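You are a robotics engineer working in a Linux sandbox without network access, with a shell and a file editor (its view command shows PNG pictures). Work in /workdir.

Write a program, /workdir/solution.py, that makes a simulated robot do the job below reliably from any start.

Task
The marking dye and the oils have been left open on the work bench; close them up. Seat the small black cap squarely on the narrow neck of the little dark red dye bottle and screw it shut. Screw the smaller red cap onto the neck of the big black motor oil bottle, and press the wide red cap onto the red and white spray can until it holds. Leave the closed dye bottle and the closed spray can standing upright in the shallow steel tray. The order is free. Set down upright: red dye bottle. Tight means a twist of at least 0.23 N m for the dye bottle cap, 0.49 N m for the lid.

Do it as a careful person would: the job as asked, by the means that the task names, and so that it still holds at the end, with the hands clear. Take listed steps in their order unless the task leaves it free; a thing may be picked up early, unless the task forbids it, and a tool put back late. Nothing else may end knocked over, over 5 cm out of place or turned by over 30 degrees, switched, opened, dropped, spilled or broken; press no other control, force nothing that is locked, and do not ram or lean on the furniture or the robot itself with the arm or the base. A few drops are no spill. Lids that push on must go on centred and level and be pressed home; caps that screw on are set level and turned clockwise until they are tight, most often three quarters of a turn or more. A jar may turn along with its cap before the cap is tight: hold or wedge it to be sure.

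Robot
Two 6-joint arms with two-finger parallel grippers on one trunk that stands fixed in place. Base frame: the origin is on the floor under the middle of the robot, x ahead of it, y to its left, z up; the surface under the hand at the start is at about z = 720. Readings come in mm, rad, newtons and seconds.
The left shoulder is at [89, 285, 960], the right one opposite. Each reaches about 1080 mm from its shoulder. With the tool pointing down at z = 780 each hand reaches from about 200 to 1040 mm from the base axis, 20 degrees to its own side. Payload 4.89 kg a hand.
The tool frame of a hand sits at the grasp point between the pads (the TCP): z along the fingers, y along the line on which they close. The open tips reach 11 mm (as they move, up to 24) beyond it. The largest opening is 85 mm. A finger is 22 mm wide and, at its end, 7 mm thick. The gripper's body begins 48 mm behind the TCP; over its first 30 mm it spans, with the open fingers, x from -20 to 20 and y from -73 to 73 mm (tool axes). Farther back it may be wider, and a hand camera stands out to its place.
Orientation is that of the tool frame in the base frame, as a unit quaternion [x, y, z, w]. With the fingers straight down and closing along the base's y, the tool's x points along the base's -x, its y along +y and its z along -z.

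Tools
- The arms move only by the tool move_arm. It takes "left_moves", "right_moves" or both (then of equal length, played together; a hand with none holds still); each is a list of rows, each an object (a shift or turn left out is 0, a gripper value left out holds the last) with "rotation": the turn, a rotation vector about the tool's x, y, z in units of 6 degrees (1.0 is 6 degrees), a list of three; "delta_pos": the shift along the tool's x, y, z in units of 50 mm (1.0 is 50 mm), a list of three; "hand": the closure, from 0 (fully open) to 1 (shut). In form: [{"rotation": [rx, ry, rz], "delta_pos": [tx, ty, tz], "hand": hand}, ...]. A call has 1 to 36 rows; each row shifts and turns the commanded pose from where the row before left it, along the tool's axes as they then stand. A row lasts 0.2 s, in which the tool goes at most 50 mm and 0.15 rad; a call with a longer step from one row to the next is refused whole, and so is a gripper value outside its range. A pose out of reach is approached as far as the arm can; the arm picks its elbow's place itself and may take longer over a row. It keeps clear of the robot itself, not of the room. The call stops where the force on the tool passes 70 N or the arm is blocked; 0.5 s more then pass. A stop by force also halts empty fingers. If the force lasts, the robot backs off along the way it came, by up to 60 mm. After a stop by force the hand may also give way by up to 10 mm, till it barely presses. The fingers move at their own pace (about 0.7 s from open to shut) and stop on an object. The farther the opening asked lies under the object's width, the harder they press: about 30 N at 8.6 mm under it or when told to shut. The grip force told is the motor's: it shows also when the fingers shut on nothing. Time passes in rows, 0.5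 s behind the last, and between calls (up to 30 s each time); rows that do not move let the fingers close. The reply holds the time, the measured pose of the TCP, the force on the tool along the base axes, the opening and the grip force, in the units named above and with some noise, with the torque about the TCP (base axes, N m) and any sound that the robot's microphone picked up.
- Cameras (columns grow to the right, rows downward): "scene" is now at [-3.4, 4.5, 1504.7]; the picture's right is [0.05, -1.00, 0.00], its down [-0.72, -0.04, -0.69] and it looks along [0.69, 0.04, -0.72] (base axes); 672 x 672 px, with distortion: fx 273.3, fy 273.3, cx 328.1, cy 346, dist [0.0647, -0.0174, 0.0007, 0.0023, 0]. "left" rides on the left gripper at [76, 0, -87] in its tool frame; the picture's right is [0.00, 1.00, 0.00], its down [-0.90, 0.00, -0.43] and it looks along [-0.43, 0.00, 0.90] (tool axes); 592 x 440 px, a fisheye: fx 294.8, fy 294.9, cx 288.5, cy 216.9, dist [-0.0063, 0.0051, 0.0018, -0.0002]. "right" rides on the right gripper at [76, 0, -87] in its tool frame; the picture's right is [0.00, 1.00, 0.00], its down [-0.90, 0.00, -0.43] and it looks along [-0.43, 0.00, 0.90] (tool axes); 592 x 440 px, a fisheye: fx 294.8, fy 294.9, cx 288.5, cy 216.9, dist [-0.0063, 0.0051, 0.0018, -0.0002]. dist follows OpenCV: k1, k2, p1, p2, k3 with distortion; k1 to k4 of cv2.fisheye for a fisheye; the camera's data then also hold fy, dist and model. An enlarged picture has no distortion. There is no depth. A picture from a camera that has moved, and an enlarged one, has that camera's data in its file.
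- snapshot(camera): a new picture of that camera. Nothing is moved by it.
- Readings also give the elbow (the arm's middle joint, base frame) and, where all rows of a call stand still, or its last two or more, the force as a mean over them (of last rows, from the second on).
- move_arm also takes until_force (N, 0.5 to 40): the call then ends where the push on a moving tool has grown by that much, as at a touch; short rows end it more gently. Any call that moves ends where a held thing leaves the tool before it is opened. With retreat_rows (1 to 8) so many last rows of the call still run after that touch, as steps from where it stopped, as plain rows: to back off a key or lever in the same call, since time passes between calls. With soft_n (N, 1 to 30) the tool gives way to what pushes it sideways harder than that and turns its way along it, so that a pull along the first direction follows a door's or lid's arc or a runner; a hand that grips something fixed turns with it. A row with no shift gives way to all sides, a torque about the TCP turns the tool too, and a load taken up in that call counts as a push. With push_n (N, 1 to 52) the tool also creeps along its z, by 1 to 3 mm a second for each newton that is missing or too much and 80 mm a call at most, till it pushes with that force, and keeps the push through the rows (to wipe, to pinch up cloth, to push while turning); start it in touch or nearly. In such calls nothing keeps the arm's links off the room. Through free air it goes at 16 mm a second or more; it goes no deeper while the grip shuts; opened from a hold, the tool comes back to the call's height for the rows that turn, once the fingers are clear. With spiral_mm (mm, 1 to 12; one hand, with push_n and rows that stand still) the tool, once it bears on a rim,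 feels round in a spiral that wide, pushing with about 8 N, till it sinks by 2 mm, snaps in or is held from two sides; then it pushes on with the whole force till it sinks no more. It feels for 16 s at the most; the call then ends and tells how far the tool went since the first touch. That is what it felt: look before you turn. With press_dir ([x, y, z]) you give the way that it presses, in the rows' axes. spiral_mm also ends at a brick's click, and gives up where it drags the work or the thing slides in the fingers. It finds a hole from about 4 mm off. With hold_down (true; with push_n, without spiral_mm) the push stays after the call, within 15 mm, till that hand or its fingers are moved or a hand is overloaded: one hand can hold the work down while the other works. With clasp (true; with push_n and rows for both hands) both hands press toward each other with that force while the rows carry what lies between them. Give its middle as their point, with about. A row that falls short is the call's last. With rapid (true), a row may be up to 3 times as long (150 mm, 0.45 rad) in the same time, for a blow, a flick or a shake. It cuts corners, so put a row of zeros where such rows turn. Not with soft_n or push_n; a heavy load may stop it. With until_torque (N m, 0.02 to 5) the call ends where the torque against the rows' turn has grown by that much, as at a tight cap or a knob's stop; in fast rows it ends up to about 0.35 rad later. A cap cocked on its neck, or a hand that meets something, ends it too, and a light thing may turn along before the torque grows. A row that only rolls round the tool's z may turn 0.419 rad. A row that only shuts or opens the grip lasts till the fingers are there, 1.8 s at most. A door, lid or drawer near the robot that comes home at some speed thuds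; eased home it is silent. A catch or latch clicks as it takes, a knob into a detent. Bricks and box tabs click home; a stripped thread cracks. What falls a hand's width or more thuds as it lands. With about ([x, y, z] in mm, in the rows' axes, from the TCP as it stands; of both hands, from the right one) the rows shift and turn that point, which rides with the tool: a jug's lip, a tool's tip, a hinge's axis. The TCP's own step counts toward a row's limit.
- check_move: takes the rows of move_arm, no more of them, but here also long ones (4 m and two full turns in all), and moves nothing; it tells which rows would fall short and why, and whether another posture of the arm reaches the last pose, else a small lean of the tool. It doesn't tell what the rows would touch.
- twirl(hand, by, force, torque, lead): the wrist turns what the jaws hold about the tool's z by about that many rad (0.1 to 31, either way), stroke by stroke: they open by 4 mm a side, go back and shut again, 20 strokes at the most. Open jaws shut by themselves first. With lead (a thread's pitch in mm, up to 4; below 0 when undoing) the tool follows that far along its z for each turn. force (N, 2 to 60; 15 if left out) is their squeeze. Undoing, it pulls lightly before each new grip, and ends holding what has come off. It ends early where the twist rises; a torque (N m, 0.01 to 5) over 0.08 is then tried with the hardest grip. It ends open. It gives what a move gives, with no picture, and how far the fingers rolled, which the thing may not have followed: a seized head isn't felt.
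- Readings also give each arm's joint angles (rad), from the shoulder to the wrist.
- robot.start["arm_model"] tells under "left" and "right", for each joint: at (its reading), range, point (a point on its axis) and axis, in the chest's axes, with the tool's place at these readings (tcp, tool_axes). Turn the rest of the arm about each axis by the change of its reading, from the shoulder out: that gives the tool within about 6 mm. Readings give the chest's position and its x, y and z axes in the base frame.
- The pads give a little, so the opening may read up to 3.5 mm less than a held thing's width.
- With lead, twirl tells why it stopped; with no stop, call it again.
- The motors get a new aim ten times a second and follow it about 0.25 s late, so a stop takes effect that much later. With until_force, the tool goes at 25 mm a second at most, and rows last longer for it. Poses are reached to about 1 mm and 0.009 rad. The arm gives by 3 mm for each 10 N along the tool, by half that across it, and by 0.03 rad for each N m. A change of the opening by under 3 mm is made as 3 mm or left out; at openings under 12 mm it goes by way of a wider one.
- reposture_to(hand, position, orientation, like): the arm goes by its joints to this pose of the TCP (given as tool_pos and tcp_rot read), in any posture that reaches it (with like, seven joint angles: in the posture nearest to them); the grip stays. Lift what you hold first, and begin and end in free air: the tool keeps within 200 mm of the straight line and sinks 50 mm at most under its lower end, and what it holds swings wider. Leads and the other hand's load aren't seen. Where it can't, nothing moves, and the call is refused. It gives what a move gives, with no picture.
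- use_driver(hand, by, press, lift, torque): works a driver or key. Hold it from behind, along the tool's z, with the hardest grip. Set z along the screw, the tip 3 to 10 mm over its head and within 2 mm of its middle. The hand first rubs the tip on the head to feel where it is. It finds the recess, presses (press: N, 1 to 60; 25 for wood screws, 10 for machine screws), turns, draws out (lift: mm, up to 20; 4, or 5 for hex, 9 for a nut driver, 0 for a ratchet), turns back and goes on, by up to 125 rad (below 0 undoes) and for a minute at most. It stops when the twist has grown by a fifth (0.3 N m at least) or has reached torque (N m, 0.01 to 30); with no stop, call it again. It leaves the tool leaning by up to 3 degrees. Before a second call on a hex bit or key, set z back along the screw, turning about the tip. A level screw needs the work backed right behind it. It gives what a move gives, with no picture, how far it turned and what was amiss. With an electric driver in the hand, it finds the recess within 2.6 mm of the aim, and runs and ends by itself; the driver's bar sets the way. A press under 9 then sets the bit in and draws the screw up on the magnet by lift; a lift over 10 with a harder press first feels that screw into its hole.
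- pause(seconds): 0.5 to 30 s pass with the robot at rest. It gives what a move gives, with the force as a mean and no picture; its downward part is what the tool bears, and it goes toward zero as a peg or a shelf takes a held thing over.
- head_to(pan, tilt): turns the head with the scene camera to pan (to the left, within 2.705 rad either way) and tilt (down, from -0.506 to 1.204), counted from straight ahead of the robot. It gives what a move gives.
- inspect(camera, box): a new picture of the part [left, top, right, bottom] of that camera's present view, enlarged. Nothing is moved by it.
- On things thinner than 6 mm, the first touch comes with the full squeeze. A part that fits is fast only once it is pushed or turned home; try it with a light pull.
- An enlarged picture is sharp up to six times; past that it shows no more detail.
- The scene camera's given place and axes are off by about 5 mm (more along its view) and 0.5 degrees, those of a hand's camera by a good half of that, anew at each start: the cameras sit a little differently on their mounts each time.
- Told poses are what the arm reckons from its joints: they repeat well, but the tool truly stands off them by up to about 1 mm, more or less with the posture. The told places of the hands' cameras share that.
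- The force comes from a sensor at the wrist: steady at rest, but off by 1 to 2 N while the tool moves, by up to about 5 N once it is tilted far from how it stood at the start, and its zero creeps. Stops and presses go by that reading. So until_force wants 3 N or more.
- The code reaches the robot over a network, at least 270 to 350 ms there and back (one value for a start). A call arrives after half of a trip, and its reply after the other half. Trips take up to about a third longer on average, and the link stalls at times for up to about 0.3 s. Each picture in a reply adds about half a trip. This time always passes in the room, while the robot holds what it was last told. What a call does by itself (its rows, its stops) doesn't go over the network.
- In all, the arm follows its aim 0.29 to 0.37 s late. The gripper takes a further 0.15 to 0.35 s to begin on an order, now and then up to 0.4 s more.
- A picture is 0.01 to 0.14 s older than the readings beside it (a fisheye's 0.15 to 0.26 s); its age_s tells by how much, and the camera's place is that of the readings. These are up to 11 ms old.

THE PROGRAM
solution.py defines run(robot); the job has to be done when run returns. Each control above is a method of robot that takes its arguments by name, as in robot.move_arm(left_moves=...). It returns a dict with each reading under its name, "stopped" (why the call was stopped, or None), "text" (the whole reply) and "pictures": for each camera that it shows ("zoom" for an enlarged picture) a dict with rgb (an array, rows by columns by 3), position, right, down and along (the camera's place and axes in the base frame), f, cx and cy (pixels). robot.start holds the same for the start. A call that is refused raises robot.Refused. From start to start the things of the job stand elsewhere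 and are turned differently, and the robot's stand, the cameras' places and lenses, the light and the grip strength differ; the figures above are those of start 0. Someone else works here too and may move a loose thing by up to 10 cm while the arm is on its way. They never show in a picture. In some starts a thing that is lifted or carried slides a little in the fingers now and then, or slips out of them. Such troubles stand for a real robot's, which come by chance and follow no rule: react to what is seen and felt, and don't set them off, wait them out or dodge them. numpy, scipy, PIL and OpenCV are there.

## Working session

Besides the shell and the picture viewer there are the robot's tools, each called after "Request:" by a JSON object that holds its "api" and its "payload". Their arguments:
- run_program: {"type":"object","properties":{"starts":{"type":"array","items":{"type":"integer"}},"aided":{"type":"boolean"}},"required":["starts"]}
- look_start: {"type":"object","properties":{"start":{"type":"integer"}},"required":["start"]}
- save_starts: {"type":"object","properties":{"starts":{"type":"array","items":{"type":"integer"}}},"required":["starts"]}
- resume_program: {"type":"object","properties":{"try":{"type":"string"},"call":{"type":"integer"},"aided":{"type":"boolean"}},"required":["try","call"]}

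Start 0 reads:
time_s: 0.0
left_tool_pos: [666.7, 413.1, 1078.8]
left_tcp_rot: [0.0, 1.0, -0.001, 0.001]
left_ft_force: [0.0, 0.0, 0.0]
left_torque: [0.0, 0.0, 0.0]
left_gripper_width: 85.3
left_grip_force: 0.1
left_joint angles: [-0.211, 0.244, 0.0, 1.457, 1.703, 1.569, -0.213]
left_elbow: [162.1, 435.1, 1372.0]
right_tool_pos: [553.4, -236.0, 1140.1]
right_tcp_rot: [0.0, 1.0, 0.0, 0.0]
right_ft_force: [0.0, 0.0, 0.0]
right_torque: [0.0, 0.0, 0.0]
right_gripper_width: 85.3
right_grip_force: 0.1
right_joint angles: [0.099, 0.04, 0.0, 1.538, 1.578, 1.571, 0.099]
right_elbow: [76.0, -411.0, 1384.9]
chest position: [0.0, 0.1, 959.9]
chest axes: [[1.0, -0.0002, 0.0], [0.0002, 1.0, 0.0], [0.0, 0.0, 1.0]]
head pan, tilt: [0.054, 0.808]
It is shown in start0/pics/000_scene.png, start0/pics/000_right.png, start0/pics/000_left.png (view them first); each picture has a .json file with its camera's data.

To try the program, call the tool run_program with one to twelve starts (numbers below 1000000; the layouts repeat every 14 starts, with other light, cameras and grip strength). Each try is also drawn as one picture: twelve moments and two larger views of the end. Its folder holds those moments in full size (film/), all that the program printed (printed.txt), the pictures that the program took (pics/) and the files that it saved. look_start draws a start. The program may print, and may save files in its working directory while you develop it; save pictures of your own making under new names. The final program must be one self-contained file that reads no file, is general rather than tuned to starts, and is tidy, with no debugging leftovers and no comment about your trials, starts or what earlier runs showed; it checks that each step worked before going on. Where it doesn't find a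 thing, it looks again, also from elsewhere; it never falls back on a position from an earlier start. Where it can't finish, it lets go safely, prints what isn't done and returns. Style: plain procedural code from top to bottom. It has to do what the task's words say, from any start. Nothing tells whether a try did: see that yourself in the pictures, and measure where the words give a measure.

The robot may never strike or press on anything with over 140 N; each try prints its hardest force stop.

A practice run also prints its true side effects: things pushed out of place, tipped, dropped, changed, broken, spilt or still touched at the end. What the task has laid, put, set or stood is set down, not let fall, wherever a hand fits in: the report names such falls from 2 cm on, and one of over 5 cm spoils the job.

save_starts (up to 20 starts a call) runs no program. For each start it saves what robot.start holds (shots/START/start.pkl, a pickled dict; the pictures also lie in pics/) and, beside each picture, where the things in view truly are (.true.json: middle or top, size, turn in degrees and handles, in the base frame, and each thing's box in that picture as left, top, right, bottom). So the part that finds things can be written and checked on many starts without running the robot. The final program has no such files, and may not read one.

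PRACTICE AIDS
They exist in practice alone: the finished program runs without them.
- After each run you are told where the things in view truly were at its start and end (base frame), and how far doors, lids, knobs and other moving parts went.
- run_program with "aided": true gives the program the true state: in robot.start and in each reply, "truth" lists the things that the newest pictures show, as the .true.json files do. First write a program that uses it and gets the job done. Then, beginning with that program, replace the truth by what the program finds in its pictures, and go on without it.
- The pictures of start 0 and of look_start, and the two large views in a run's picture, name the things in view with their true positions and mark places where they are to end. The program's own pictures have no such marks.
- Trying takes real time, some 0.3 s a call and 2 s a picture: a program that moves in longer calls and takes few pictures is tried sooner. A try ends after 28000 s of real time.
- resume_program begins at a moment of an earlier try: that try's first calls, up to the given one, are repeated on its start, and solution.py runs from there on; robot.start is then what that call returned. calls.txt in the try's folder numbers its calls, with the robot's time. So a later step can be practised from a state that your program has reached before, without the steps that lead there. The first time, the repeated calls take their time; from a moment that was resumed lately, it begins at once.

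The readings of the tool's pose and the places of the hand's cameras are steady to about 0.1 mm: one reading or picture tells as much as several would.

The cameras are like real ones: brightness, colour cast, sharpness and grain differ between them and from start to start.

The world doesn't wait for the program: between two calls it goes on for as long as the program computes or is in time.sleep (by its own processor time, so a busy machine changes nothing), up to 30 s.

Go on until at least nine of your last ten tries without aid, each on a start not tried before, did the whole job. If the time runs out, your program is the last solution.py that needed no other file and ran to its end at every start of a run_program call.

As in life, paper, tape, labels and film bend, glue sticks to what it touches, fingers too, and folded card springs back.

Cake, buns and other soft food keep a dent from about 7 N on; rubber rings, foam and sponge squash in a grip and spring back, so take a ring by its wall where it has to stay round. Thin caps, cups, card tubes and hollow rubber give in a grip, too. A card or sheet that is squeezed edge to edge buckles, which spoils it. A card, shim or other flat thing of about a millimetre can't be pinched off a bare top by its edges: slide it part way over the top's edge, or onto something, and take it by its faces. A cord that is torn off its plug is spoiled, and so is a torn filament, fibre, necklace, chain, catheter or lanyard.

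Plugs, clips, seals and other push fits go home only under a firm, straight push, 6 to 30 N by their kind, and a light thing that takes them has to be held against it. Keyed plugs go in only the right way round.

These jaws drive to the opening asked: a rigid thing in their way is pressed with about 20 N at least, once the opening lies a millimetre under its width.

```bash
cd /workdir; ls -laR . | head -50; for f in start0/pics/*.json; do echo $f; cat $f; echo; done; nproc; free -g; python3 -c "import cv2, scipy, numpy; print(cv2.__version__, scipy.__version__, numpy.__version__)"
```

```text
.:
total 16
drwxr-xr-x  4 agent agent 4096 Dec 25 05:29 .
drwxr-xr-x 22 root  root  4096 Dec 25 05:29 ..
drwxr-xr-x  2 agent agent 4096 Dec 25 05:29 pics
drwxr-xr-x  3 agent agent 4096 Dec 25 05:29 start0

./pics:
total 8
drwxr-xr-x 2 agent agent 4096 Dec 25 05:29 .
drwxr-xr-x 4 agent agent 4096 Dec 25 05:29 ..

./start0:
total 12
drwxr-xr-x 3 agent agent 4096 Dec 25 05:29 .
drwxr-xr-x 4 agent agent 4096 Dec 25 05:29 ..
drwxr-xr-x 2 agent agent 4096 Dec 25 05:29 pics

./start0/pics:
total 1552
drwxr-xr-x 2 agent agent   4096 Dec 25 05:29 .
drwxr-xr-x 3 agent agent   4096 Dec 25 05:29 ..
-rw-r--r-- 1 agent agent    271 Jan  1  1970 000_left.json
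-rw-r--r-- 1 agent agent 430995 Jan  1  1970 000_left.png
-rw-r--r-- 1 agent agent    272 Jan  1  1970 000_right.json
-rw-r--r-- 1 agent agent 417789 Jan  1  1970 000_right.png
-rw-r--r-- 1 agent agent    271 Jan  1  1970 000_scene.json
-rw-r--r-- 1 agent agent 712831 Jan  1  1970 000_scene.png
start0/pics/000_left.json
{"position": [590.5, 413.2, 1166.1], "right": [0.0009, 1.0, -0.0021], "down": [0.9017, 0.0001, 0.4322], "along": [0.4322, -0.0023, -0.9017], "f": 294.8, "cx": 288.5, "cy": 216.9, "fy": 294.9, "dist": [-0.0063, 0.0051, 0.0018, -0.0002], "model": "fisheye", "age_s": 0.179}
start0/pics/000_right.json
{"position": [477.1, -236.4, 1226.0], "right": [0.0006, 1.0, 0.0001], "down": [0.9023, -0.0006, 0.4309], "along": [0.4309, -0.0002, -0.9023], "f": 294.8, "cx": 288.5, "cy": 216.9, "fy": 294.9, "dist": [-0.0063, 0.0051, 0.0018, -0.0002], "model": "fisheye", "age_s": 0.204}
start0/pics/000_scene.json
{"position": [-3.4, 4.5, 1504.7], "right": [0.0534, -0.9986, 0.0], "down": [-0.7213, -0.0386, -0.6915], "along": [0.6905, 0.0369, -0.7224], "f": 273.3, "cx": 328.1, "cy": 346.0, "fy": 273.3, "dist": [0.0647, -0.0174, 0.0007, 0.0023, 0], "model": "radial", "age_s": 0.018}
2
               total        used        free      shared  buff/cache   available
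Mem:               3           0           3           0           0           3
Swap:              0           0           0
4.12.0 1.16.1 2.3.5
```

View /workdir/start0/pics/000_scene.png

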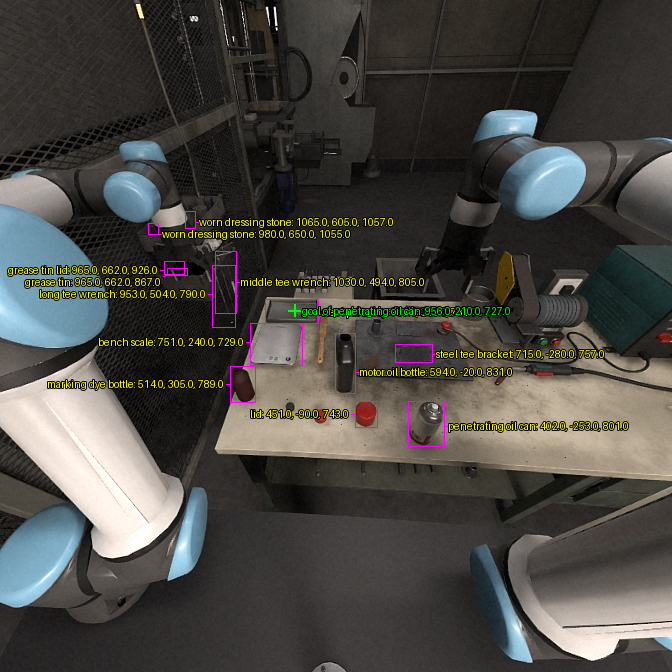

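View /workdir/start0/pics/000_right.png

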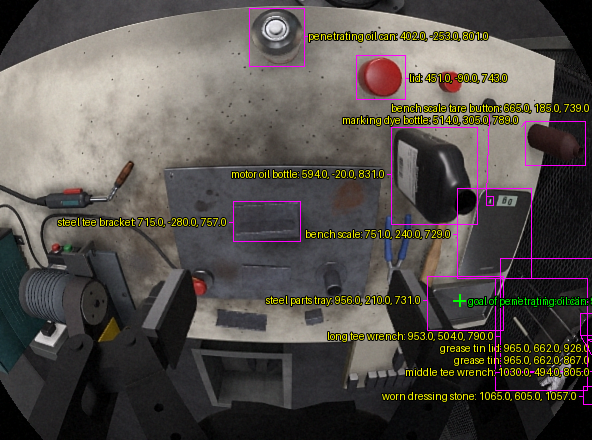

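View /workdir/start0/pics/000_left.png

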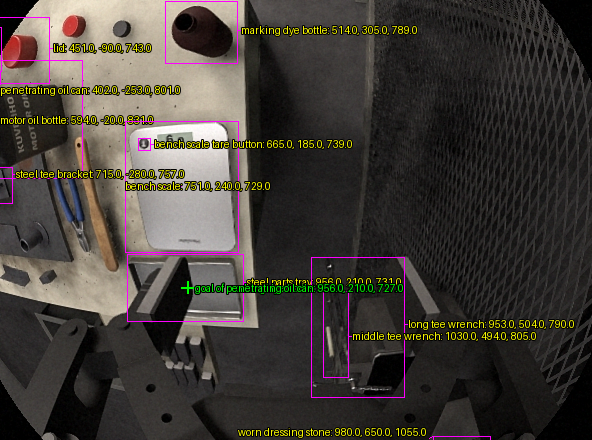

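Request:
{"api": "save_starts", "payload": {"starts": [0,1,2,3,4,5,6,7,8,9,10,11,12,13]}}

```text
shots/0: start.pkl, pics/000_scene.true.json, pics/000_right.true.json, pics/000_left.true.json
shots/1: start.pkl, pics/000_scene.true.json, pics/000_right.true.json, pics/000_left.true.json
shots/2: start.pkl, pics/000_scene.true.json, pics/000_right.true.json, pics/000_left.true.json
shots/3: start.pkl, pics/000_scene.true.json, pics/000_right.true.json, pics/000_left.true.json
shots/4: start.pkl, pics/000_scene.true.json, pics/000_right.true.json, pics/000_left.true.json
shots/5: start.pkl, pics/000_scene.true.json, pics/000_right.true.json, pics/000_left.true.json
shots/6: start.pkl, pics/000_scene.true.json, pics/000_right.true.json, pics/000_left.true.json
shots/7: start.pkl, pics/000_scene.true.json, pics/000_right.true.json, pics/000_left.true.json
shots/8: start.pkl, pics/000_scene.true.json, pics/000_right.true.json, pics/000_left.true.json
shots/9: start.pkl, pics/000_scene.true.json, pics/000_right.true.json, pics/000_left.true.json
shots/10: start.pkl, pics/000_scene.true.json, pics/000_right.true.json, pics/000_left.true.json
shots/11: start.pkl, pics/000_scene.true.json, pics/000_right.true.json, pics/000_left.true.json
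shots/12: start.pkl, pics/000_scene.true.json, pics/000_right.true.json, pics/000_left.true.json
shots/13: start.pkl, pics/000_scene.true.json, pics/000_right.true.json, pics/000_left.true.json
```

```bash
cd /workdir; ls -la shots/0 shots/0/pics; cat shots/0/pics/000_scene.true.json; echo; cat shots/0/pics/000_right.true.json; echo; python3 -c "
import pickle
d=pickle.load(open('shots/0/start.pkl','rb'))
for k,v in d.items():
    if k=='pictures':
        for c,p in v.items(): print(c,{a:(b.shape if hasattr(b,'shape') and b.ndim>1 else b) for a,b in p.items()})
    else: print(k,repr(v))
"
```

```text
shots/0:
total 2868
drwxr-xr-x  3 agent agent    4096 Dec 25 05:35 .
drwxr-xr-x 16 agent agent    4096 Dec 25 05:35 ..
drwxr-xr-x  2 agent agent    4096 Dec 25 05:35 pics
-rw-r--r--  1 agent agent 2922668 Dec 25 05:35 start.pkl

shots/0/pics:
total 1568
drwxr-xr-x 2 agent agent   4096 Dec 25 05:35 .
drwxr-xr-x 3 agent agent   4096 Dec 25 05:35 ..
-rw-r--r-- 1 agent agent    271 Jan  1  1970 000_left.json
-rw-r--r-- 1 agent agent 429840 Jan  1  1970 000_left.png
-rw-r--r-- 1 agent agent   2429 Jan  1  1970 000_left.true.json
-rw-r--r-- 1 agent agent    272 Jan  1  1970 000_right.json
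-rw-r--r-- 1 agent agent 414060 Jan  1  1970 000_right.png
-rw-r--r-- 1 agent agent   2496 Jan  1  1970 000_right.true.json
-rw-r--r-- 1 agent agent    271 Jan  1  1970 000_scene.json
-rw-r--r-- 1 agent agent 723101 Jan  1  1970 000_scene.png
-rw-r--r-- 1 agent agent   2501 Jan  1  1970 000_scene.true.json
{"time_s": 0.0, "things": [{"name": "marking dye bottle", "centre": [514.0, 305.0, 789.0], "size": [56.0, 56.0, 139.0], "yaw": 32.0, "tilt": 0, "foot_top_z": [720.0, 859.0], "box": [230, 366, 255, 402]}, {"name": "steel parts tray", "centre": [956.0, 210.0, 731.0], "size": [220.0, 140.0, 22.0], "yaw": -88.0, "tilt": 0, "foot_top_z": [720.0, 742.0], "box": [265, 299, 318, 323]}, {"name": "motor oil bottle", "centre": [594.0, -20.0, 831.0], "size": [117.0, 58.0, 223.0], "yaw": -174.0, "tilt": 0, "foot_top_z": [720.0, 943.0], "box": [335, 333, 355, 393]}, {"name": "penetrating oil can", "centre": [402.0, -253.0, 801.0], "size": [66.0, 66.0, 162.0], "yaw": 98.0, "tilt": 0, "foot_top_z": [720.0, 881.0], "box": [408, 401, 444, 446]}, {"name": "worn dressing stone", "centre": [980.0, 650.0, 1055.0], "size": [50.0, 70.0, 75.0], "yaw": -100.0, "tilt": 0, "foot_top_z": [1018.0, 1093.0], "box": [148, 223, 158, 234]}, {"name": "bench scale", "centre": [751.0, 240.0, 729.0], "size": [170.0, 220.0, 18.0], "yaw": -90.0, "tilt": 0, "foot_top_z": [720.0, 738.0], "box": [250, 323, 302, 365]}, {"name": "bench scale tare button", "centre": [665.0, 185.0, 739.0], "handles": [[665.0, 185.0, 741.0]], "moves": "slides", "axis": [0.0, 0.0, -1.0], "now": -0.0, "shut_open": [0.0, 2.0]}, {"name": "long tee wrench", "centre": [953.0, 504.0, 790.0], "size": [120.0, 19.0, 325.0], "yaw": -104.0, "tilt": 0, "foot_top_z": [628.0, 953.0], "box": [212, 265, 235, 327]}, {"name": "grease tin lid", "centre":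 [965.0, 662.0, 926.0], "size": [71.0, 70.0, 13.0], "yaw": -90.0, "tilt": 0, "foot_top_z": [919.0, 932.0], "box": [164, 261, 184, 274]}, {"name": "steel tee bracket", "centre": [715.0, -280.0, 757.0], "size": [120.0, 70.0, 51.0], "yaw": -86.0, "tilt": 0, "foot_top_z": [732.0, 783.0], "box": [395, 344, 432, 362]}, {"name": "lid", "centre": [451.0, -90.0, 743.0], "size": [66.0, 66.0, 46.0], "yaw": -90.0, "tilt": 0, "foot_top_z": [720.0, 765.0], "box": [355, 401, 377, 427]}, {"name": "worn dressing stone", "centre": [1065.0, 605.0, 1057.0], "size": [50.0, 75.0, 78.0], "yaw": -55.0, "tilt": 0, "foot_top_z": [1018.0, 1096.0], "box": [185, 211, 195, 228]}, {"name": "grease tin", "centre": [965.0, 662.0, 867.0], "size": [65.0, 65.0, 123.0], "yaw": -90.0, "tilt": 0, "foot_top_z": [806.0, 929.0], "box": [167, 268, 187, 275]}, {"name": "middle tee wrench", "centre": [1030.0, 494.0, 805.0], "size": [94.0, 19.0, 295.0], "yaw": -52.0, "tilt": 0, "foot_top_z": [658.0, 953.0], "box": [215, 251, 236, 313]}]}
{"time_s": 0.0, "things": [{"name": "marking dye bottle", "centre": [514.0, 305.0, 789.0], "size": [56.0, 56.0, 139.0], "yaw": 32.0, "tilt": 0, "foot_top_z": [720.0, 859.0], "box": [525, 121, 585, 165]}, {"name": "steel parts tray", "centre": [956.0, 210.0, 731.0], "size": [220.0, 140.0, 22.0], "yaw": -88.0, "tilt": 0, "foot_top_z": [720.0, 742.0], "box": [427, 276, 503, 330]}, {"name": "motor oil bottle", "centre": [594.0, -20.0, 831.0], "size": [117.0, 58.0, 223.0], "yaw": -174.0, "tilt": 0, "foot_top_z": [720.0, 943.0], "box": [391, 127, 477, 224]}, {"name": "penetrating oil can", "centre": [402.0, -253.0, 801.0], "size": [66.0, 66.0, 162.0], "yaw": 98.0, "tilt": 0, "foot_top_z": [720.0, 881.0], "box": [249, 8, 304, 66]}, {"name": "worn dressing stone", "centre": [980.0, 650.0, 1055.0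], "size": [50.0, 70.0, 75.0], "yaw": -100.0, "tilt": 0, "foot_top_z": [1018.0, 1093.0]}, {"name": "bench scale", "centre": [751.0, 240.0, 729.0], "size": [170.0, 220.0, 18.0], "yaw": -90.0, "tilt": 0, "foot_top_z": [720.0, 738.0], "box": [457, 188, 531, 278]}, {"name": "bench scale tare button", "centre": [665.0, 185.0, 739.0], "handles": [[665.0, 185.0, 741.0]], "moves": "slides", "axis": [0.0, 0.0, -1.0], "now": -0.0, "shut_open": [0.0, 2.0], "box": [486, 196, 493, 205]}, {"name": "long tee wrench", "centre": [953.0, 504.0, 790.0], "size": [120.0, 19.0, 325.0], "yaw": -104.0, "tilt": 0, "foot_top_z": [628.0, 953.0], "box": [500, 258, 598, 371]}, {"name": "grease tin lid", "centre": [965.0, 662.0, 926.0], "size": [71.0, 70.0, 13.0], "yaw": -90.0, "tilt": 0, "foot_top_z": [919.0, 932.0], "box": [587, 313, 607, 339]}, {"name": "steel tee bracket", "centre": [715.0, -280.0, 757.0], "size": [120.0, 70.0, 51.0], "yaw": -86.0, "tilt": 0, "foot_top_z": [732.0, 783.0], "box": [233, 201, 300, 241]}, {"name": "lid", "centre": [451.0, -90.0, 743.0], "size": [66.0, 66.0, 46.0], "yaw": -90.0, "tilt": 0, "foot_top_z": [720.0, 765.0], "box": [356, 55, 405, 99]}, {"name": "worn dressing stone", "centre": [1065.0, 605.0, 1057.0], "size": [50.0, 75.0, 78.0], "yaw": -55.0, "tilt": 0, "foot_top_z": [1018.0, 1096.0], "box": [583, 386, 596, 404]}, {"name": "grease tin", "centre": [965.0, 662.0, 867.0], "size": [65.0, 65.0, 123.0], "yaw": -90.0, "tilt": 0, "foot_top_z": [806.0, 929.0], "box": [580, 313, 602, 335]}, {"name": "middle tee wrench", "centre": [1030.0, 494.0, 805.0], "size": [94.0, 19.0, 295.0], "yaw": -52.0, "tilt": 0, "foot_top_z": [658.0, 953.0], "box": [495, 278, 587, 390]}]}
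stopped None
text 'time_s: 0.0\nleft_tool_pos: [666.7, 413.1, 1078.8]\nleft_tcp_rot: [0.0, 1.0, -0.001, 0.001]\nleft_ft_force: [0.0, 0.0, 0.0]\nleft_torque: [0.0, 0.0, 0.0]\nleft_gripper_width: 85.3\nleft_grip_force: 0.1\nleft_joint angles: [-0.211, 0.244, 0.0, 1.457, 1.703, 1.569, -0.213]\nleft_elbow: [162.1, 435.1, 1372.0]\nright_tool_pos: [553.4, -236.0, 1140.1]\nright_tcp_rot: [0.0, 1.0, 0.0, 0.0]\nright_ft_force: [0.0, 0.0, 0.0]\nright_torque: [0.0, 0.0, 0.0]\nright_gripper_width: 85.3\nright_grip_force: 0.1\nright_joint angles: [0.099, 0.04, 0.0, 1.538, 1.578, 1.571, 0.099]\nright_elbow: [76.0, -411.0, 1384.9]\nchest position: [0.0, 0.1, 959.9]\nchest axes: [[1.0, -0.0002, 0.0], [0.0002, 1.0, 0.0], [0.0, 0.0, 1.0]]\nhead pan, tilt: [0.054, 0.808]'
time_s 0.0
left_tool_pos [666.7, 413.1, 1078.8]
left_tcp_rot [0.0, 1.0, -0.001, 0.001]
left_ft_force [0.0, 0.0, 0.0]
left_torque [0.0, 0.0, 0.0]
left_gripper_width 85.3
left_grip_force 0.1
left_joint angles [-0.211, 0.244, 0.0, 1.457, 1.703, 1.569, -0.213]
left_elbow [162.1, 435.1, 1372.0]
right_tool_pos [553.4, -236.0, 1140.1]
right_tcp_rot [0.0, 1.0, 0.0, 0.0]
right_ft_force [0.0, 0.0, 0.0]
right_torque [0.0, 0.0, 0.0]
right_gripper_width 85.3
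right_grip_force 0.1
right_joint angles [0.099, 0.04, 0.0, 1.538, 1.578, 1.571, 0.099]
right_elbow [76.0, -411.0, 1384.9]
chest position [0.0, 0.1, 959.9]
chest axes [[1.0, -0.0002, 0.0], [0.0002, 1.0, 0.0], [0.0, 0.0, 1.0]]
head pan, tilt [0.054, 0.808]
scene {'position': array([  -3.4,    4.5, 1504.7]), 'right': array([ 0.0534, -0.9986,  0.    ]), 'down': array([-0.7213, -0.0386, -0.6915]), 'along': array([ 0.6905,  0.0369, -0.7224]), 'f': 273.3, 'cx': 328.1, 'cy': 346.0, 'fy': 273.3, 'dist': array([ 0.0647, -0.0174,  0.0007,  0.0023,  0.    ]), 'model': 'radial', 'age_s': 0.018, 'rgb': (672, 672, 3)}
right {'position': array([ 477.1, -236.4, 1226. ]), 'right': array([6.e-04, 1.e+00, 1.e-04]), 'down': array([ 9.023e-01, -6.000e-04,  4.309e-01]), 'along': array([ 4.309e-01, -2.000e-04, -9.023e-01]), 'f': 294.8, 'cx': 288.5, 'cy': 216.9, 'fy': 294.9, 'dist': array([-0.0063,  0.0051,  0.0018, -0.0002]), 'model': 'fisheye', 'age_s': 0.204, 'rgb': (440, 592, 3)}
left {'position': array([ 590.5,  413.2, 1166.1]), 'right': array([ 9.0e-04,  1.0e+00, -2.1e-03]), 'down': array([9.017e-01, 1.000e-04, 4.322e-01]), 'along': array([ 0.4322, -0.0023, -0.9017]), 'f': 294.8, 'cx': 288.5, 'cy': 216.9, 'fy': 294.9, 'dist': array([-0.0063,  0.0051,  0.0018, -0.0002]), 'model': 'fisheye', 'age_s': 0.179, 'rgb': (440, 592, 3)}
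arm_model {'left': {'at': [-0.21188, 0.2447, 0.0, 1.45822, 1.70414, 1.56923, -0.21241], 'range': [[-2.96706, 2.96706], [-1.65806, 1.95477], [0.0, 0.0], [0.03491, 2.86234], [-1.15192, 4.76475], [-2.96706, 2.96706], [-3.05433, 3.05433]], 'point': [[60.0, 420.0, 0.0], [89.0, 285.1, 0.0], [89.0, 285.1, 0.0], [162.2, 434.8, 412.3], [542.0, 516.5, 360.7], [568.8, 392.4, 360.7], [666.7, 413.3, 260.8]], 'axis': [[0.0, 0.0, -1.0], [-0.2103, 0.9776, 0.0], [0.0, 0.0, 0.0], [-0.2103, 0.9776, 0.0], [0.2103, -0.9776, 0.0], [0.9776, 0.2103, 0.0013], [-0.0016, 0.0012, 1.0]], 'slides': [False, False, False, False, False, False, False], 'tcp': [666.9, 413.1, 118.8], 'tool_axes': [[-1.0, 0.0005, -0.0016], [0.0005, 1.0, -0.0012], [0.0016, -0.0012, -1.0]]}, 'right': {'at': [0.09913, 0.04049, 0.0, 1.53694, 1.5776, 1.56992, 0.09948], 'range': [[-2.96706, 2.96706], [-1.65806, 1.95477], [0.0, 0.0], [0.03491, 2.86234], [-1.15192, 4.76475], [-2.96706, 2.96706], [-3.05433, 3.05433]], 'point': [[60.0, -420.0, 0.0], [46.3, -282.7, 0.0], [46.3, -282.7, 0.0], [76.4, -411.3, 424.7], [466.5, -372.5, 422.0], [453.9, -246.2, 422.0], [553.5, -236.2, 322.1]], 'axis': [[0.0, 0.0, 1.0], [-0.099, 0.9951, 0.0], [0.0, 0.0, 0.0], [-0.099, 0.9951, 0.0], [0.099, -0.9951, 0.0], [-0.9951, -0.099, -0.0002], [0.0001, 0.0008, -1.0]], 'slides': [False, False, False, False, False, False, False], 'tcp': [553.5, -236.1, 180.0], 'tool_axes': [[-1.0, 0.0003, -0.0001], [0.0003, 1.0, 0.0008], [0.0001, 0.0008, -1.0]]}}
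```

```bash
cd /workdir; mkdir -p dev; python3 -c "
import pickle, json, glob
for s in range(14):
    d=pickle.load(open(f'shots/{s}/start.pkl','rb'))
    th={}
    for c in ['scene','left','right']:
        for t in json.load(open(f'shots/{s}/pics/000_{c}.true.json'))['things']:
            th[t['name']]=t
    print('==',s,d['left_tool_pos'],d['right_tool_pos'],d['head pan, tilt'],d['chest position'], d['pictures']['scene']['position'], d['pictures']['scene']['f'],d['pictures']['left']['f'])
    for n,t in th.items():
        if 'size' in t: print('   ',n,t['centre'],t['size'],t['yaw'],t['foot_top_z'])
"
python3 -c "
from PIL import Image
for k in range(0,14,4):
    im=Image.new('RGB',(1600,1200))
    for i,s in enumerate(range(k,min(k+4,14))):
        a=Image.open(f'shots/{s}/pics/000_scene.png').crop((136,220,536,520)).resize((800,600),Image.LANCZOS)
        im.paste(a,((i%2)*800,(i//2)*600))
    im.save(f'dev/scenes{k}.png')
"
```

```text
== 0 [666.7, 413.1, 1078.8] [553.4, -236.0, 1140.1] [0.054, 0.808] [0.0, 0.1, 959.9] [  -3.4    4.5 1504.7] 273.3 294.8
    marking dye bottle [514.0, 305.0, 789.0] [56.0, 56.0, 139.0] 32.0 [720.0, 859.0]
    steel parts tray [956.0, 210.0, 731.0] [220.0, 140.0, 22.0] -88.0 [720.0, 742.0]
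    motor oil bottle [594.0, -20.0, 831.0] [117.0, 58.0, 223.0] -174.0 [720.0, 943.0]
    penetrating oil can [402.0, -253.0, 801.0] [66.0, 66.0, 162.0] 98.0 [720.0, 881.0]
    worn dressing stone [1065.0, 605.0, 1057.0] [50.0, 75.0, 78.0] -55.0 [1018.0, 1096.0]
    bench scale [751.0, 240.0, 729.0] [170.0, 220.0, 18.0] -90.0 [720.0, 738.0]
    long tee wrench [953.0, 504.0, 790.0] [120.0, 19.0, 325.0] -104.0 [628.0, 953.0]
    grease tin lid [965.0, 662.0, 926.0] [71.0, 70.0, 13.0] -90.0 [919.0, 932.0]
    steel tee bracket [715.0, -280.0, 757.0] [120.0, 70.0, 51.0] -86.0 [732.0, 783.0]
    lid [451.0, -90.0, 743.0] [66.0, 66.0, 46.0] -90.0 [720.0, 765.0]
    grease tin [965.0, 662.0, 867.0] [65.0, 65.0, 123.0] -90.0 [806.0, 929.0]
    middle tee wrench [1030.0, 494.0, 805.0] [94.0, 19.0, 295.0] -52.0 [658.0, 953.0]
== 1 [589.8, 471.1, 1135.4] [540.0, -149.6, 1103.8] [0.175, 0.906] [0.1, 0.0, 960.0] [  -9.8   13.5 1496.8] 321.4 294.8
    marking dye bottle [332.0, 238.0, 789.0] [56.0, 56.0, 139.0] 5.0 [720.0, 859.0]
    steel parts tray [715.0, 205.0, 731.0] [220.0, 140.0, 22.0] -88.0 [720.0, 742.0]
    motor oil bottle [341.0, 72.0, 831.0] [117.0, 58.0, 223.0] 103.0 [720.0, 943.0]
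    penetrating oil can [358.0, -118.0, 801.0] [66.0, 66.0, 162.0] -31.0 [720.0, 881.0]
    worn dressing stone [865.0, 555.0, 1057.0] [50.0, 75.0, 78.0] -55.0 [1018.0, 1096.0]
    grease tin lid [765.0, 612.0, 926.0] [71.0, 70.0, 13.0] -90.0 [919.0, 932.0]
    grease tin [765.0, 612.0, 867.0] [65.0, 65.0, 123.0] -90.0 [806.0, 929.0]
    sanding drum [940.0, 615.0, 1065.0] [60.0, 60.0, 95.0] -90.0 [1018.0, 1113.0]
    steel pipe foot [640.0, -200.0, 759.0] [68.0, 68.0, 55.0] -90.0 [732.0, 787.0]
    long tee wrench [753.0, 454.0, 790.0] [120.0, 19.0, 325.0] -104.0 [628.0, 953.0]
    middle tee wrench [830.0, 444.0, 805.0] [94.0, 19.0, 295.0] -52.0 [658.0, 953.0]
    pliers [552.0, -28.0, 728.0] [173.0, 40.0, 16.0] 5.0 [718.0, 737.0]
== 2 [620.5, 377.5, 1160.2] [539.7, -151.7, 1146.5] [0.01, 0.977] [0.0, 0.0, 960.0] [-1.2900e+01  8.0000e-01  1.4914e+03] 298.4 294.8
    marking dye bottle [335.0, 273.0, 789.0] [56.0, 56.0, 139.0] 95.0 [720.0, 859.0]
    steel parts tray [799.0, 208.0, 731.0] [220.0, 140.0, 22.0] 95.0 [720.0, 742.0]
    motor oil bottle [365.0, -15.0, 831.0] [117.0, 58.0, 223.0] -115.0 [720.0, 943.0]
    penetrating oil can [326.0, -181.0, 801.0] [66.0, 66.0, 162.0] 97.0 [720.0, 881.0]
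    worn dressing stone [865.0, 605.0, 1057.0] [50.0, 75.0, 78.0] -55.0 [1018.0, 1096.0]
    grease tin lid [765.0, 662.0, 926.0] [71.0, 70.0, 13.0] -90.0 [919.0, 932.0]
    sanding drum [945.0, 572.0, 1051.0] [52.0, 52.0, 66.0] -90.0 [1018.0, 1084.0]
    long tee wrench [753.0, 504.0, 790.0] [120.0, 19.0, 325.0] -104.0 [628.0, 953.0]
    middle tee wrench [830.0, 494.0, 805.0] [94.0, 19.0, 295.0] -52.0 [658.0, 953.0]
    steel pipe foot [640.0, -150.0, 759.0] [68.0, 68.0, 55.0] -90.0 [732.0, 787.0]
    steel tee bracket [515.0, -280.0, 757.0] [120.0, 70.0, 51.0] -86.0 [732.0, 783.0]
    short tee wrench [898.0, 498.0, 828.0] [94.0, 19.0, 250.0] -28.0 [703.0, 953.0]
    pliers [589.0, -23.0, 728.0] [173.0, 40.0, 16.0] 5.0 [718.0, 737.0]
== 3 [535.0, 165.3, 1101.7] [582.9, -389.0, 1102.7] [-0.08, 0.918] [0.0, 0.1, 960.0] [  -9.6   -6.1 1495.8] 342.2 294.8
    marking dye bottle [293.0, 103.0, 789.0] [56.0, 56.0, 139.0] 18.0 [720.0, 859.0]
    steel parts tray [797.0, 202.0, 731.0] [220.0, 140.0, 22.0] 112.0 [720.0, 742.0]
    motor oil bottle [362.0, -115.0, 831.0] [117.0, 58.0, 223.0] -65.0 [720.0, 943.0]
    penetrating oil can [259.0, -250.0, 801.0] [66.0, 66.0, 162.0] -62.0 [720.0, 881.0]
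    steel tee bracket [565.0, -330.0, 757.0] [120.0, 70.0, 51.0] -86.0 [732.0, 783.0]
    bench scale [505.0, 190.0, 729.0] [170.0, 220.0, 18.0] -90.0 [720.0, 738.0]
    earth magnet [698.0, -476.0, 755.0] [59.0, 50.0, 46.0] -115.0 [732.0, 778.0]
    steel base plate [695.0, -335.0, 736.0] [100.0, 60.0, 8.0] -93.0 [732.0, 740.0]
    wire brush [530.0, 15.0, 740.0] [266.0, 30.0, 40.0] 0.0 [720.0, 760.0]
    steel pipe foot [690.0, -200.0, 759.0] [68.0, 68.0, 55.0] -90.0 [732.0, 787.0]
    pliers [547.0, -73.0, 728.0] [173.0, 40.0, 16.0] 5.0 [718.0, 737.0]
    angle iron offcut [825.0, -400.0, 735.0] [120.0, 30.0, 30.0] -96.0 [720.0, 750.0]
== 4 [592.5, 268.7, 1166.5] [673.7, -386.5, 1084.4] [0.038, 0.824] [-0.0, 0.0, 959.9] [  -4.2    3.2 1503.4] 308.5 294.8
    marking dye bottle [380.0, 252.0, 789.0] [56.0, 56.0, 139.0] 131.0 [720.0, 859.0]
    steel parts tray [863.0, 234.0, 731.0] [220.0, 140.0, 22.0] 1.0 [720.0, 742.0]
    motor oil bottle [377.0, -145.0, 831.0] [117.0, 58.0, 223.0] 96.0 [720.0, 943.0]
    penetrating oil can [410.0, -267.0, 801.0] [66.0, 66.0, 162.0] 86.0 [720.0, 881.0]
    steel tee bracket [615.0, -330.0, 757.0] [120.0, 70.0, 51.0] -86.0 [732.0, 783.0]
    earth magnet [748.0, -476.0, 755.0] [59.0, 50.0, 46.0] -115.0 [732.0, 778.0]
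    steel base plate [745.0, -335.0, 736.0] [100.0, 60.0, 8.0] -93.0 [732.0, 740.0]
    worn dressing stone [865.0, 525.0, 1059.0] [36.0, 50.0, 83.0] -65.0 [1018.0, 1101.0]
    steel pipe foot [740.0, -200.0, 759.0] [68.0, 68.0, 55.0] -90.0 [732.0, 787.0]
    angle iron offcut [875.0, -400.0, 735.0] [120.0, 30.0, 30.0] -96.0 [720.0, 750.0]
    steel lug [860.0, -230.0, 735.0] [40.0, 20.0, 30.0] -75.0 [720.0, 750.0]
    bench scale [574.0, 190.0, 729.0] [170.0, 220.0, 18.0] -90.0 [720.0, 738.0]
== 5 [505.3, 242.2, 1114.1] [535.5, -165.9, 1143.1] [-0.171, 0.974] [-0.0, 0.0, 960.2] [ -13.8  -12.4 1491.6] 296.3 294.8
    marking dye bottle [352.0, 244.0, 789.0] [56.0, 56.0, 139.0] 35.0 [720.0, 859.0]
    steel parts tray [847.0, 251.0, 731.0] [220.0, 140.0, 22.0] -81.0 [720.0, 742.0]
    motor oil bottle [428.0, 49.0, 831.0] [117.0, 58.0, 223.0] 75.0 [720.0, 943.0]
    penetrating oil can [422.0, -363.0, 801.0] [66.0, 66.0, 162.0] -84.0 [720.0, 881.0]
    bench scale [608.0, 240.0, 729.0] [170.0, 220.0, 18.0] -90.0 [720.0, 738.0]
    steel tee bracket [565.0, -280.0, 757.0] [120.0, 70.0, 51.0] -86.0 [732.0, 783.0]
    steel pipe foot [690.0, -150.0, 759.0] [68.0, 68.0, 55.0] -90.0 [732.0, 787.0]
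    dye bottle cap [328.0, 150.0, 727.0] [28.0, 28.0, 14.0] -90.0 [720.0, 734.0]
    wire brush [633.0, 65.0, 740.0] [266.0, 30.0, 40.0] 0.0 [720.0, 760.0]
    pliers [650.0, -23.0, 728.0] [173.0, 40.0, 16.0] 5.0 [718.0, 737.0]
== 6 [464.1, 314.1, 1165.4] [470.9, -57.4, 1128.8] [0.106, 0.876] [-0.1, 0.2, 960.1] [  -7.4    8.5 1499.2] 346.0 294.8
    marking dye bottle [268.0, 288.0, 789.0] [56.0, 56.0, 139.0] -84.0 [720.0, 859.0]
    steel parts tray [827.0, 184.0, 731.0] [220.0, 140.0, 22.0] -86.0 [720.0, 742.0]
    motor oil bottle [320.0, 57.0, 831.0] [117.0, 58.0, 223.0] 64.0 [720.0, 943.0]
    penetrating oil can [380.0, -105.0, 801.0] [66.0, 66.0, 162.0] 109.0 [720.0, 881.0]
    pliers [572.0, -23.0, 728.0] [173.0, 40.0, 16.0] 5.0 [718.0, 737.0]
    wire brush [555.0, 65.0, 740.0] [266.0, 30.0, 40.0] 0.0 [720.0, 760.0]
    bench scale [530.0, 240.0, 729.0] [170.0, 220.0, 18.0] -90.0 [720.0, 738.0]
== 7 [510.1, 231.2, 1118.1] [662.6, -331.4, 1096.3] [-0.049, 1.047] [-0.2, -0.1, 960.0] [ -17.7   -3.2 1486.4] 286.0 294.8
    marking dye bottle [264.0, 204.0, 789.0] [56.0, 56.0, 139.0] -90.0 [720.0, 859.0]
    steel parts tray [878.0, 250.0, 731.0] [220.0, 140.0, 22.0] 92.0 [720.0, 742.0]
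    motor oil bottle [455.0, -84.0, 831.0] [117.0, 58.0, 223.0] 128.0 [720.0, 943.0]
    penetrating oil can [383.0, -218.0, 801.0] [66.0, 66.0, 162.0] 12.0 [720.0, 881.0]
    steel tee bracket [615.0, -280.0, 757.0] [120.0, 70.0, 51.0] -86.0 [732.0, 783.0]
    earth magnet [748.0, -426.0, 755.0] [59.0, 50.0, 46.0] -115.0 [732.0, 778.0]
    steel base plate [745.0, -285.0, 736.0] [100.0, 60.0, 8.0] -93.0 [732.0, 740.0]
    steel pipe foot [740.0, -150.0, 759.0] [68.0, 68.0, 55.0] -90.0 [732.0, 787.0]
    bench scale [648.0, 240.0, 729.0] [170.0, 220.0, 18.0] -90.0 [720.0, 738.0]
    dye bottle cap [368.0, 150.0, 727.0] [28.0, 28.0, 14.0] -90.0 [720.0, 734.0]
    angle iron offcut [875.0, -350.0, 735.0] [120.0, 30.0, 30.0] -96.0 [720.0, 750.0]
    steel lug [860.0, -180.0, 735.0] [40.0, 20.0, 30.0] -75.0 [720.0, 750.0]
== 8 [523.9, 199.2, 1110.9] [494.4, -264.2, 1099.3] [-0.161, 0.949] [0.0, 0.1, 960.1] [ -12.2  -11.9 1493.6] 321.1 294.8
    marking dye bottle [312.0, 133.0, 789.0] [56.0, 56.0, 139.0] 2.0 [720.0, 859.0]
    steel parts tray [831.0, 167.0, 731.0] [220.0, 140.0, 22.0] -99.0 [720.0, 742.0]
    motor oil bottle [388.0, -51.0, 831.0] [117.0, 58.0, 223.0] 26.0 [720.0, 943.0]
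    penetrating oil can [310.0, -222.0, 801.0] [66.0, 66.0, 162.0] 74.0 [720.0, 881.0]
    steel tee bracket [565.0, -280.0, 757.0] [120.0, 70.0, 51.0] -86.0 [732.0, 783.0]
    bench scale [526.0, 240.0, 729.0] [170.0, 220.0, 18.0] -90.0 [720.0, 738.0]
    wire brush [551.0, 65.0, 740.0] [266.0, 30.0, 40.0] 0.0 [720.0, 760.0]
    steel base plate [695.0, -285.0, 736.0] [100.0, 60.0, 8.0] -93.0 [732.0, 740.0]
    steel pipe foot [690.0, -150.0, 759.0] [68.0, 68.0, 55.0] -90.0 [732.0, 787.0]
    earth magnet [698.0, -426.0, 755.0] [59.0, 50.0, 46.0] -115.0 [732.0, 778.0]
    pliers [568.0, -23.0, 728.0] [173.0, 40.0, 16.0] 5.0 [718.0, 737.0]
== 9 [507.1, 238.4, 1140.9] [647.9, -296.8, 1111.1] [-0.148, 0.871] [0.0, -0.1, 959.9] [  -7.5  -11.8 1499.6] 273.3 294.8
    marking dye bottle [388.0, 215.0, 789.0] [56.0, 56.0, 139.0] -12.0 [720.0, 859.0]
    steel parts tray [844.0, 160.0, 731.0] [220.0, 140.0, 22.0] -94.0 [720.0, 742.0]
    motor oil bottle [412.0, -117.0, 831.0] [117.0, 58.0, 223.0] 82.0 [720.0, 943.0]
    penetrating oil can [228.0, -239.0, 801.0] [66.0, 66.0, 162.0] -36.0 [720.0, 881.0]
    steel tee bracket [565.0, -330.0, 757.0] [120.0, 70.0, 51.0] -86.0 [732.0, 783.0]
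    steel base plate [695.0, -335.0, 736.0] [100.0, 60.0, 8.0] -93.0 [732.0, 740.0]
    steel pipe foot [690.0, -200.0, 759.0] [68.0, 68.0, 55.0] -90.0 [732.0, 787.0]
    earth magnet [698.0, -476.0, 755.0] [59.0, 50.0, 46.0] -115.0 [732.0, 778.0]
    steel lug [810.0, -230.0, 735.0] [40.0, 20.0, 30.0] -75.0 [720.0, 750.0]
    bench scale [589.0, 190.0, 729.0] [170.0, 220.0, 18.0] -90.0 [720.0, 738.0]
    worn dressing stone [815.0, 525.0, 1059.0] [36.0, 50.0, 83.0] -65.0 [1018.0, 1101.0]
    angle iron offcut [825.0, -400.0, 735.0] [120.0, 30.0, 30.0] -96.0 [720.0, 750.0]
    pliers [631.0, -73.0, 728.0] [173.0, 40.0, 16.0] 5.0 [718.0, 737.0]
== 10 [468.7, 76.5, 1174.3] [618.5, -416.6, 1114.6] [-0.335, 0.89] [0.0, 0.1, 960.0] [ -12.1  -25.7 1498.1] 275.5 294.8
    marking dye bottle [293.0, 159.0, 789.0] [56.0, 56.0, 139.0] -167.0 [720.0, 859.0]
    steel parts tray [830.0, 156.0, 731.0] [220.0, 140.0, 22.0] -179.0 [720.0, 742.0]
    motor oil bottle [349.0, -44.0, 831.0] [117.0, 58.0, 223.0] 87.0 [720.0, 943.0]
    penetrating oil can [415.0, -371.0, 801.0] [66.0, 66.0, 162.0] 88.0 [720.0, 881.0]
    steel tee bracket [565.0, -380.0, 757.0] [120.0, 70.0, 51.0] -86.0 [732.0, 783.0]
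    steel base plate [695.0, -385.0, 736.0] [100.0, 60.0, 8.0] -93.0 [732.0, 740.0]
    earth magnet [698.0, -526.0, 755.0] [59.0, 50.0, 46.0] -115.0 [732.0, 778.0]
    steel pipe foot [690.0, -250.0, 759.0] [68.0, 68.0, 55.0] -90.0 [732.0, 787.0]
    angle iron offcut [825.0, -450.0, 735.0] [120.0, 30.0, 30.0] -96.0 [720.0, 750.0]
    steel lug [810.0, -280.0, 735.0] [40.0, 20.0, 30.0] -75.0 [720.0, 750.0]
== 11 [517.3, 217.1, 1170.5] [540.0, -150.0, 1150.0] [-0.084, 0.838] [-0.1, -0.2, 960.1] [  -5.    -6.8 1502.2] 260.7 294.8
    marking dye bottle [464.0, 227.0, 789.0] [56.0, 56.0, 139.0] -85.0 [720.0, 859.0]
    steel parts tray [968.0, 115.0, 731.0] [220.0, 140.0, 22.0] 165.0 [720.0, 742.0]
    motor oil bottle [449.0, -20.0, 831.0] [117.0, 58.0, 223.0] -80.0 [720.0, 943.0]
    penetrating oil can [388.0, -198.0, 801.0] [66.0, 66.0, 162.0] -114.0 [720.0, 881.0]
    lid [357.0, -90.0, 743.0] [66.0, 66.0, 46.0] -90.0 [720.0, 765.0]
== 12 [544.1, 409.5, 1076.7] [553.9, -85.2, 1088.5] [0.318, 0.864] [-0.0, 0.0, 960.1] [ -10.2   25.  1500.1] 262.3 294.8
    marking dye bottle [318.0, 268.0, 789.0] [56.0, 56.0, 139.0] 28.0 [720.0, 859.0]
    steel parts tray [898.0, 152.0, 731.0] [220.0, 140.0, 22.0] 101.0 [720.0, 742.0]
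    motor oil bottle [424.0, 53.0, 831.0] [117.0, 58.0, 223.0] 144.0 [720.0, 943.0]
    penetrating oil can [413.0, -102.0, 801.0] [66.0, 66.0, 162.0] -155.0 [720.0, 881.0]
    worn dressing stone [880.0, 650.0, 1055.0] [50.0, 70.0, 75.0] -100.0 [1018.0, 1093.0]
    bench scale [610.0, 286.0, 729.0] [170.0, 220.0, 18.0] -90.0 [720.0, 738.0]
    pliers [652.0, 23.0, 728.0] [173.0, 40.0, 16.0] 5.0 [718.0, 737.0]
    steel pipe foot [740.0, -150.0, 759.0] [68.0, 68.0, 55.0] -90.0 [732.0, 787.0]
    steel tee bracket [615.0, -280.0, 757.0] [120.0, 70.0, 51.0] -86.0 [732.0, 783.0]
    wire brush [635.0, 111.0, 740.0] [266.0, 30.0, 40.0] 0.0 [720.0, 760.0]
    lid [310.0, -44.0, 743.0] [66.0, 66.0, 46.0] -90.0 [720.0, 765.0]
    long tee wrench [853.0, 504.0, 790.0] [120.0, 19.0, 325.0] -104.0 [628.0, 953.0]
    grease tin lid [865.0, 662.0, 926.0] [71.0, 70.0, 13.0] -90.0 [919.0, 932.0]
    steel base plate [745.0, -285.0, 736.0] [100.0, 60.0, 8.0] -93.0 [732.0, 740.0]
== 13 [476.7, 294.9, 1143.4] [583.7, -198.3, 1092.0] [0.295, 0.874] [-0.1, -0.1, 959.8] [ -10.2   23.  1499.2] 284.9 294.8
    marking dye bottle [263.0, 187.0, 789.0] [56.0, 56.0, 139.0] -9.0 [720.0, 859.0]
    steel parts tray [900.0, 184.0, 731.0] [220.0, 140.0, 22.0] -86.0 [720.0, 742.0]
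    motor oil bottle [409.0, 84.0, 831.0] [117.0, 58.0, 223.0] 102.0 [720.0, 943.0]
    penetrating oil can [466.0, -104.0, 801.0] [66.0, 66.0, 162.0] -46.0 [720.0, 881.0]
    steel tee bracket [615.0, -330.0, 757.0] [120.0, 70.0, 51.0] -86.0 [732.0, 783.0]
    steel pipe foot [740.0, -200.0, 759.0] [68.0, 68.0, 55.0] -90.0 [732.0, 787.0]
    pliers [652.0, -25.0, 728.0] [173.0, 40.0, 16.0] 5.0 [718.0, 737.0]
    steel base plate [745.0, -335.0, 736.0] [100.0, 60.0, 8.0] -93.0 [732.0, 740.0]
    bench scale [610.0, 238.0, 729.0] [170.0, 220.0, 18.0] -90.0 [720.0, 738.0]
    wire brush [635.0, 63.0, 740.0] [266.0, 30.0, 40.0] 0.0 [720.0, 760.0]
```

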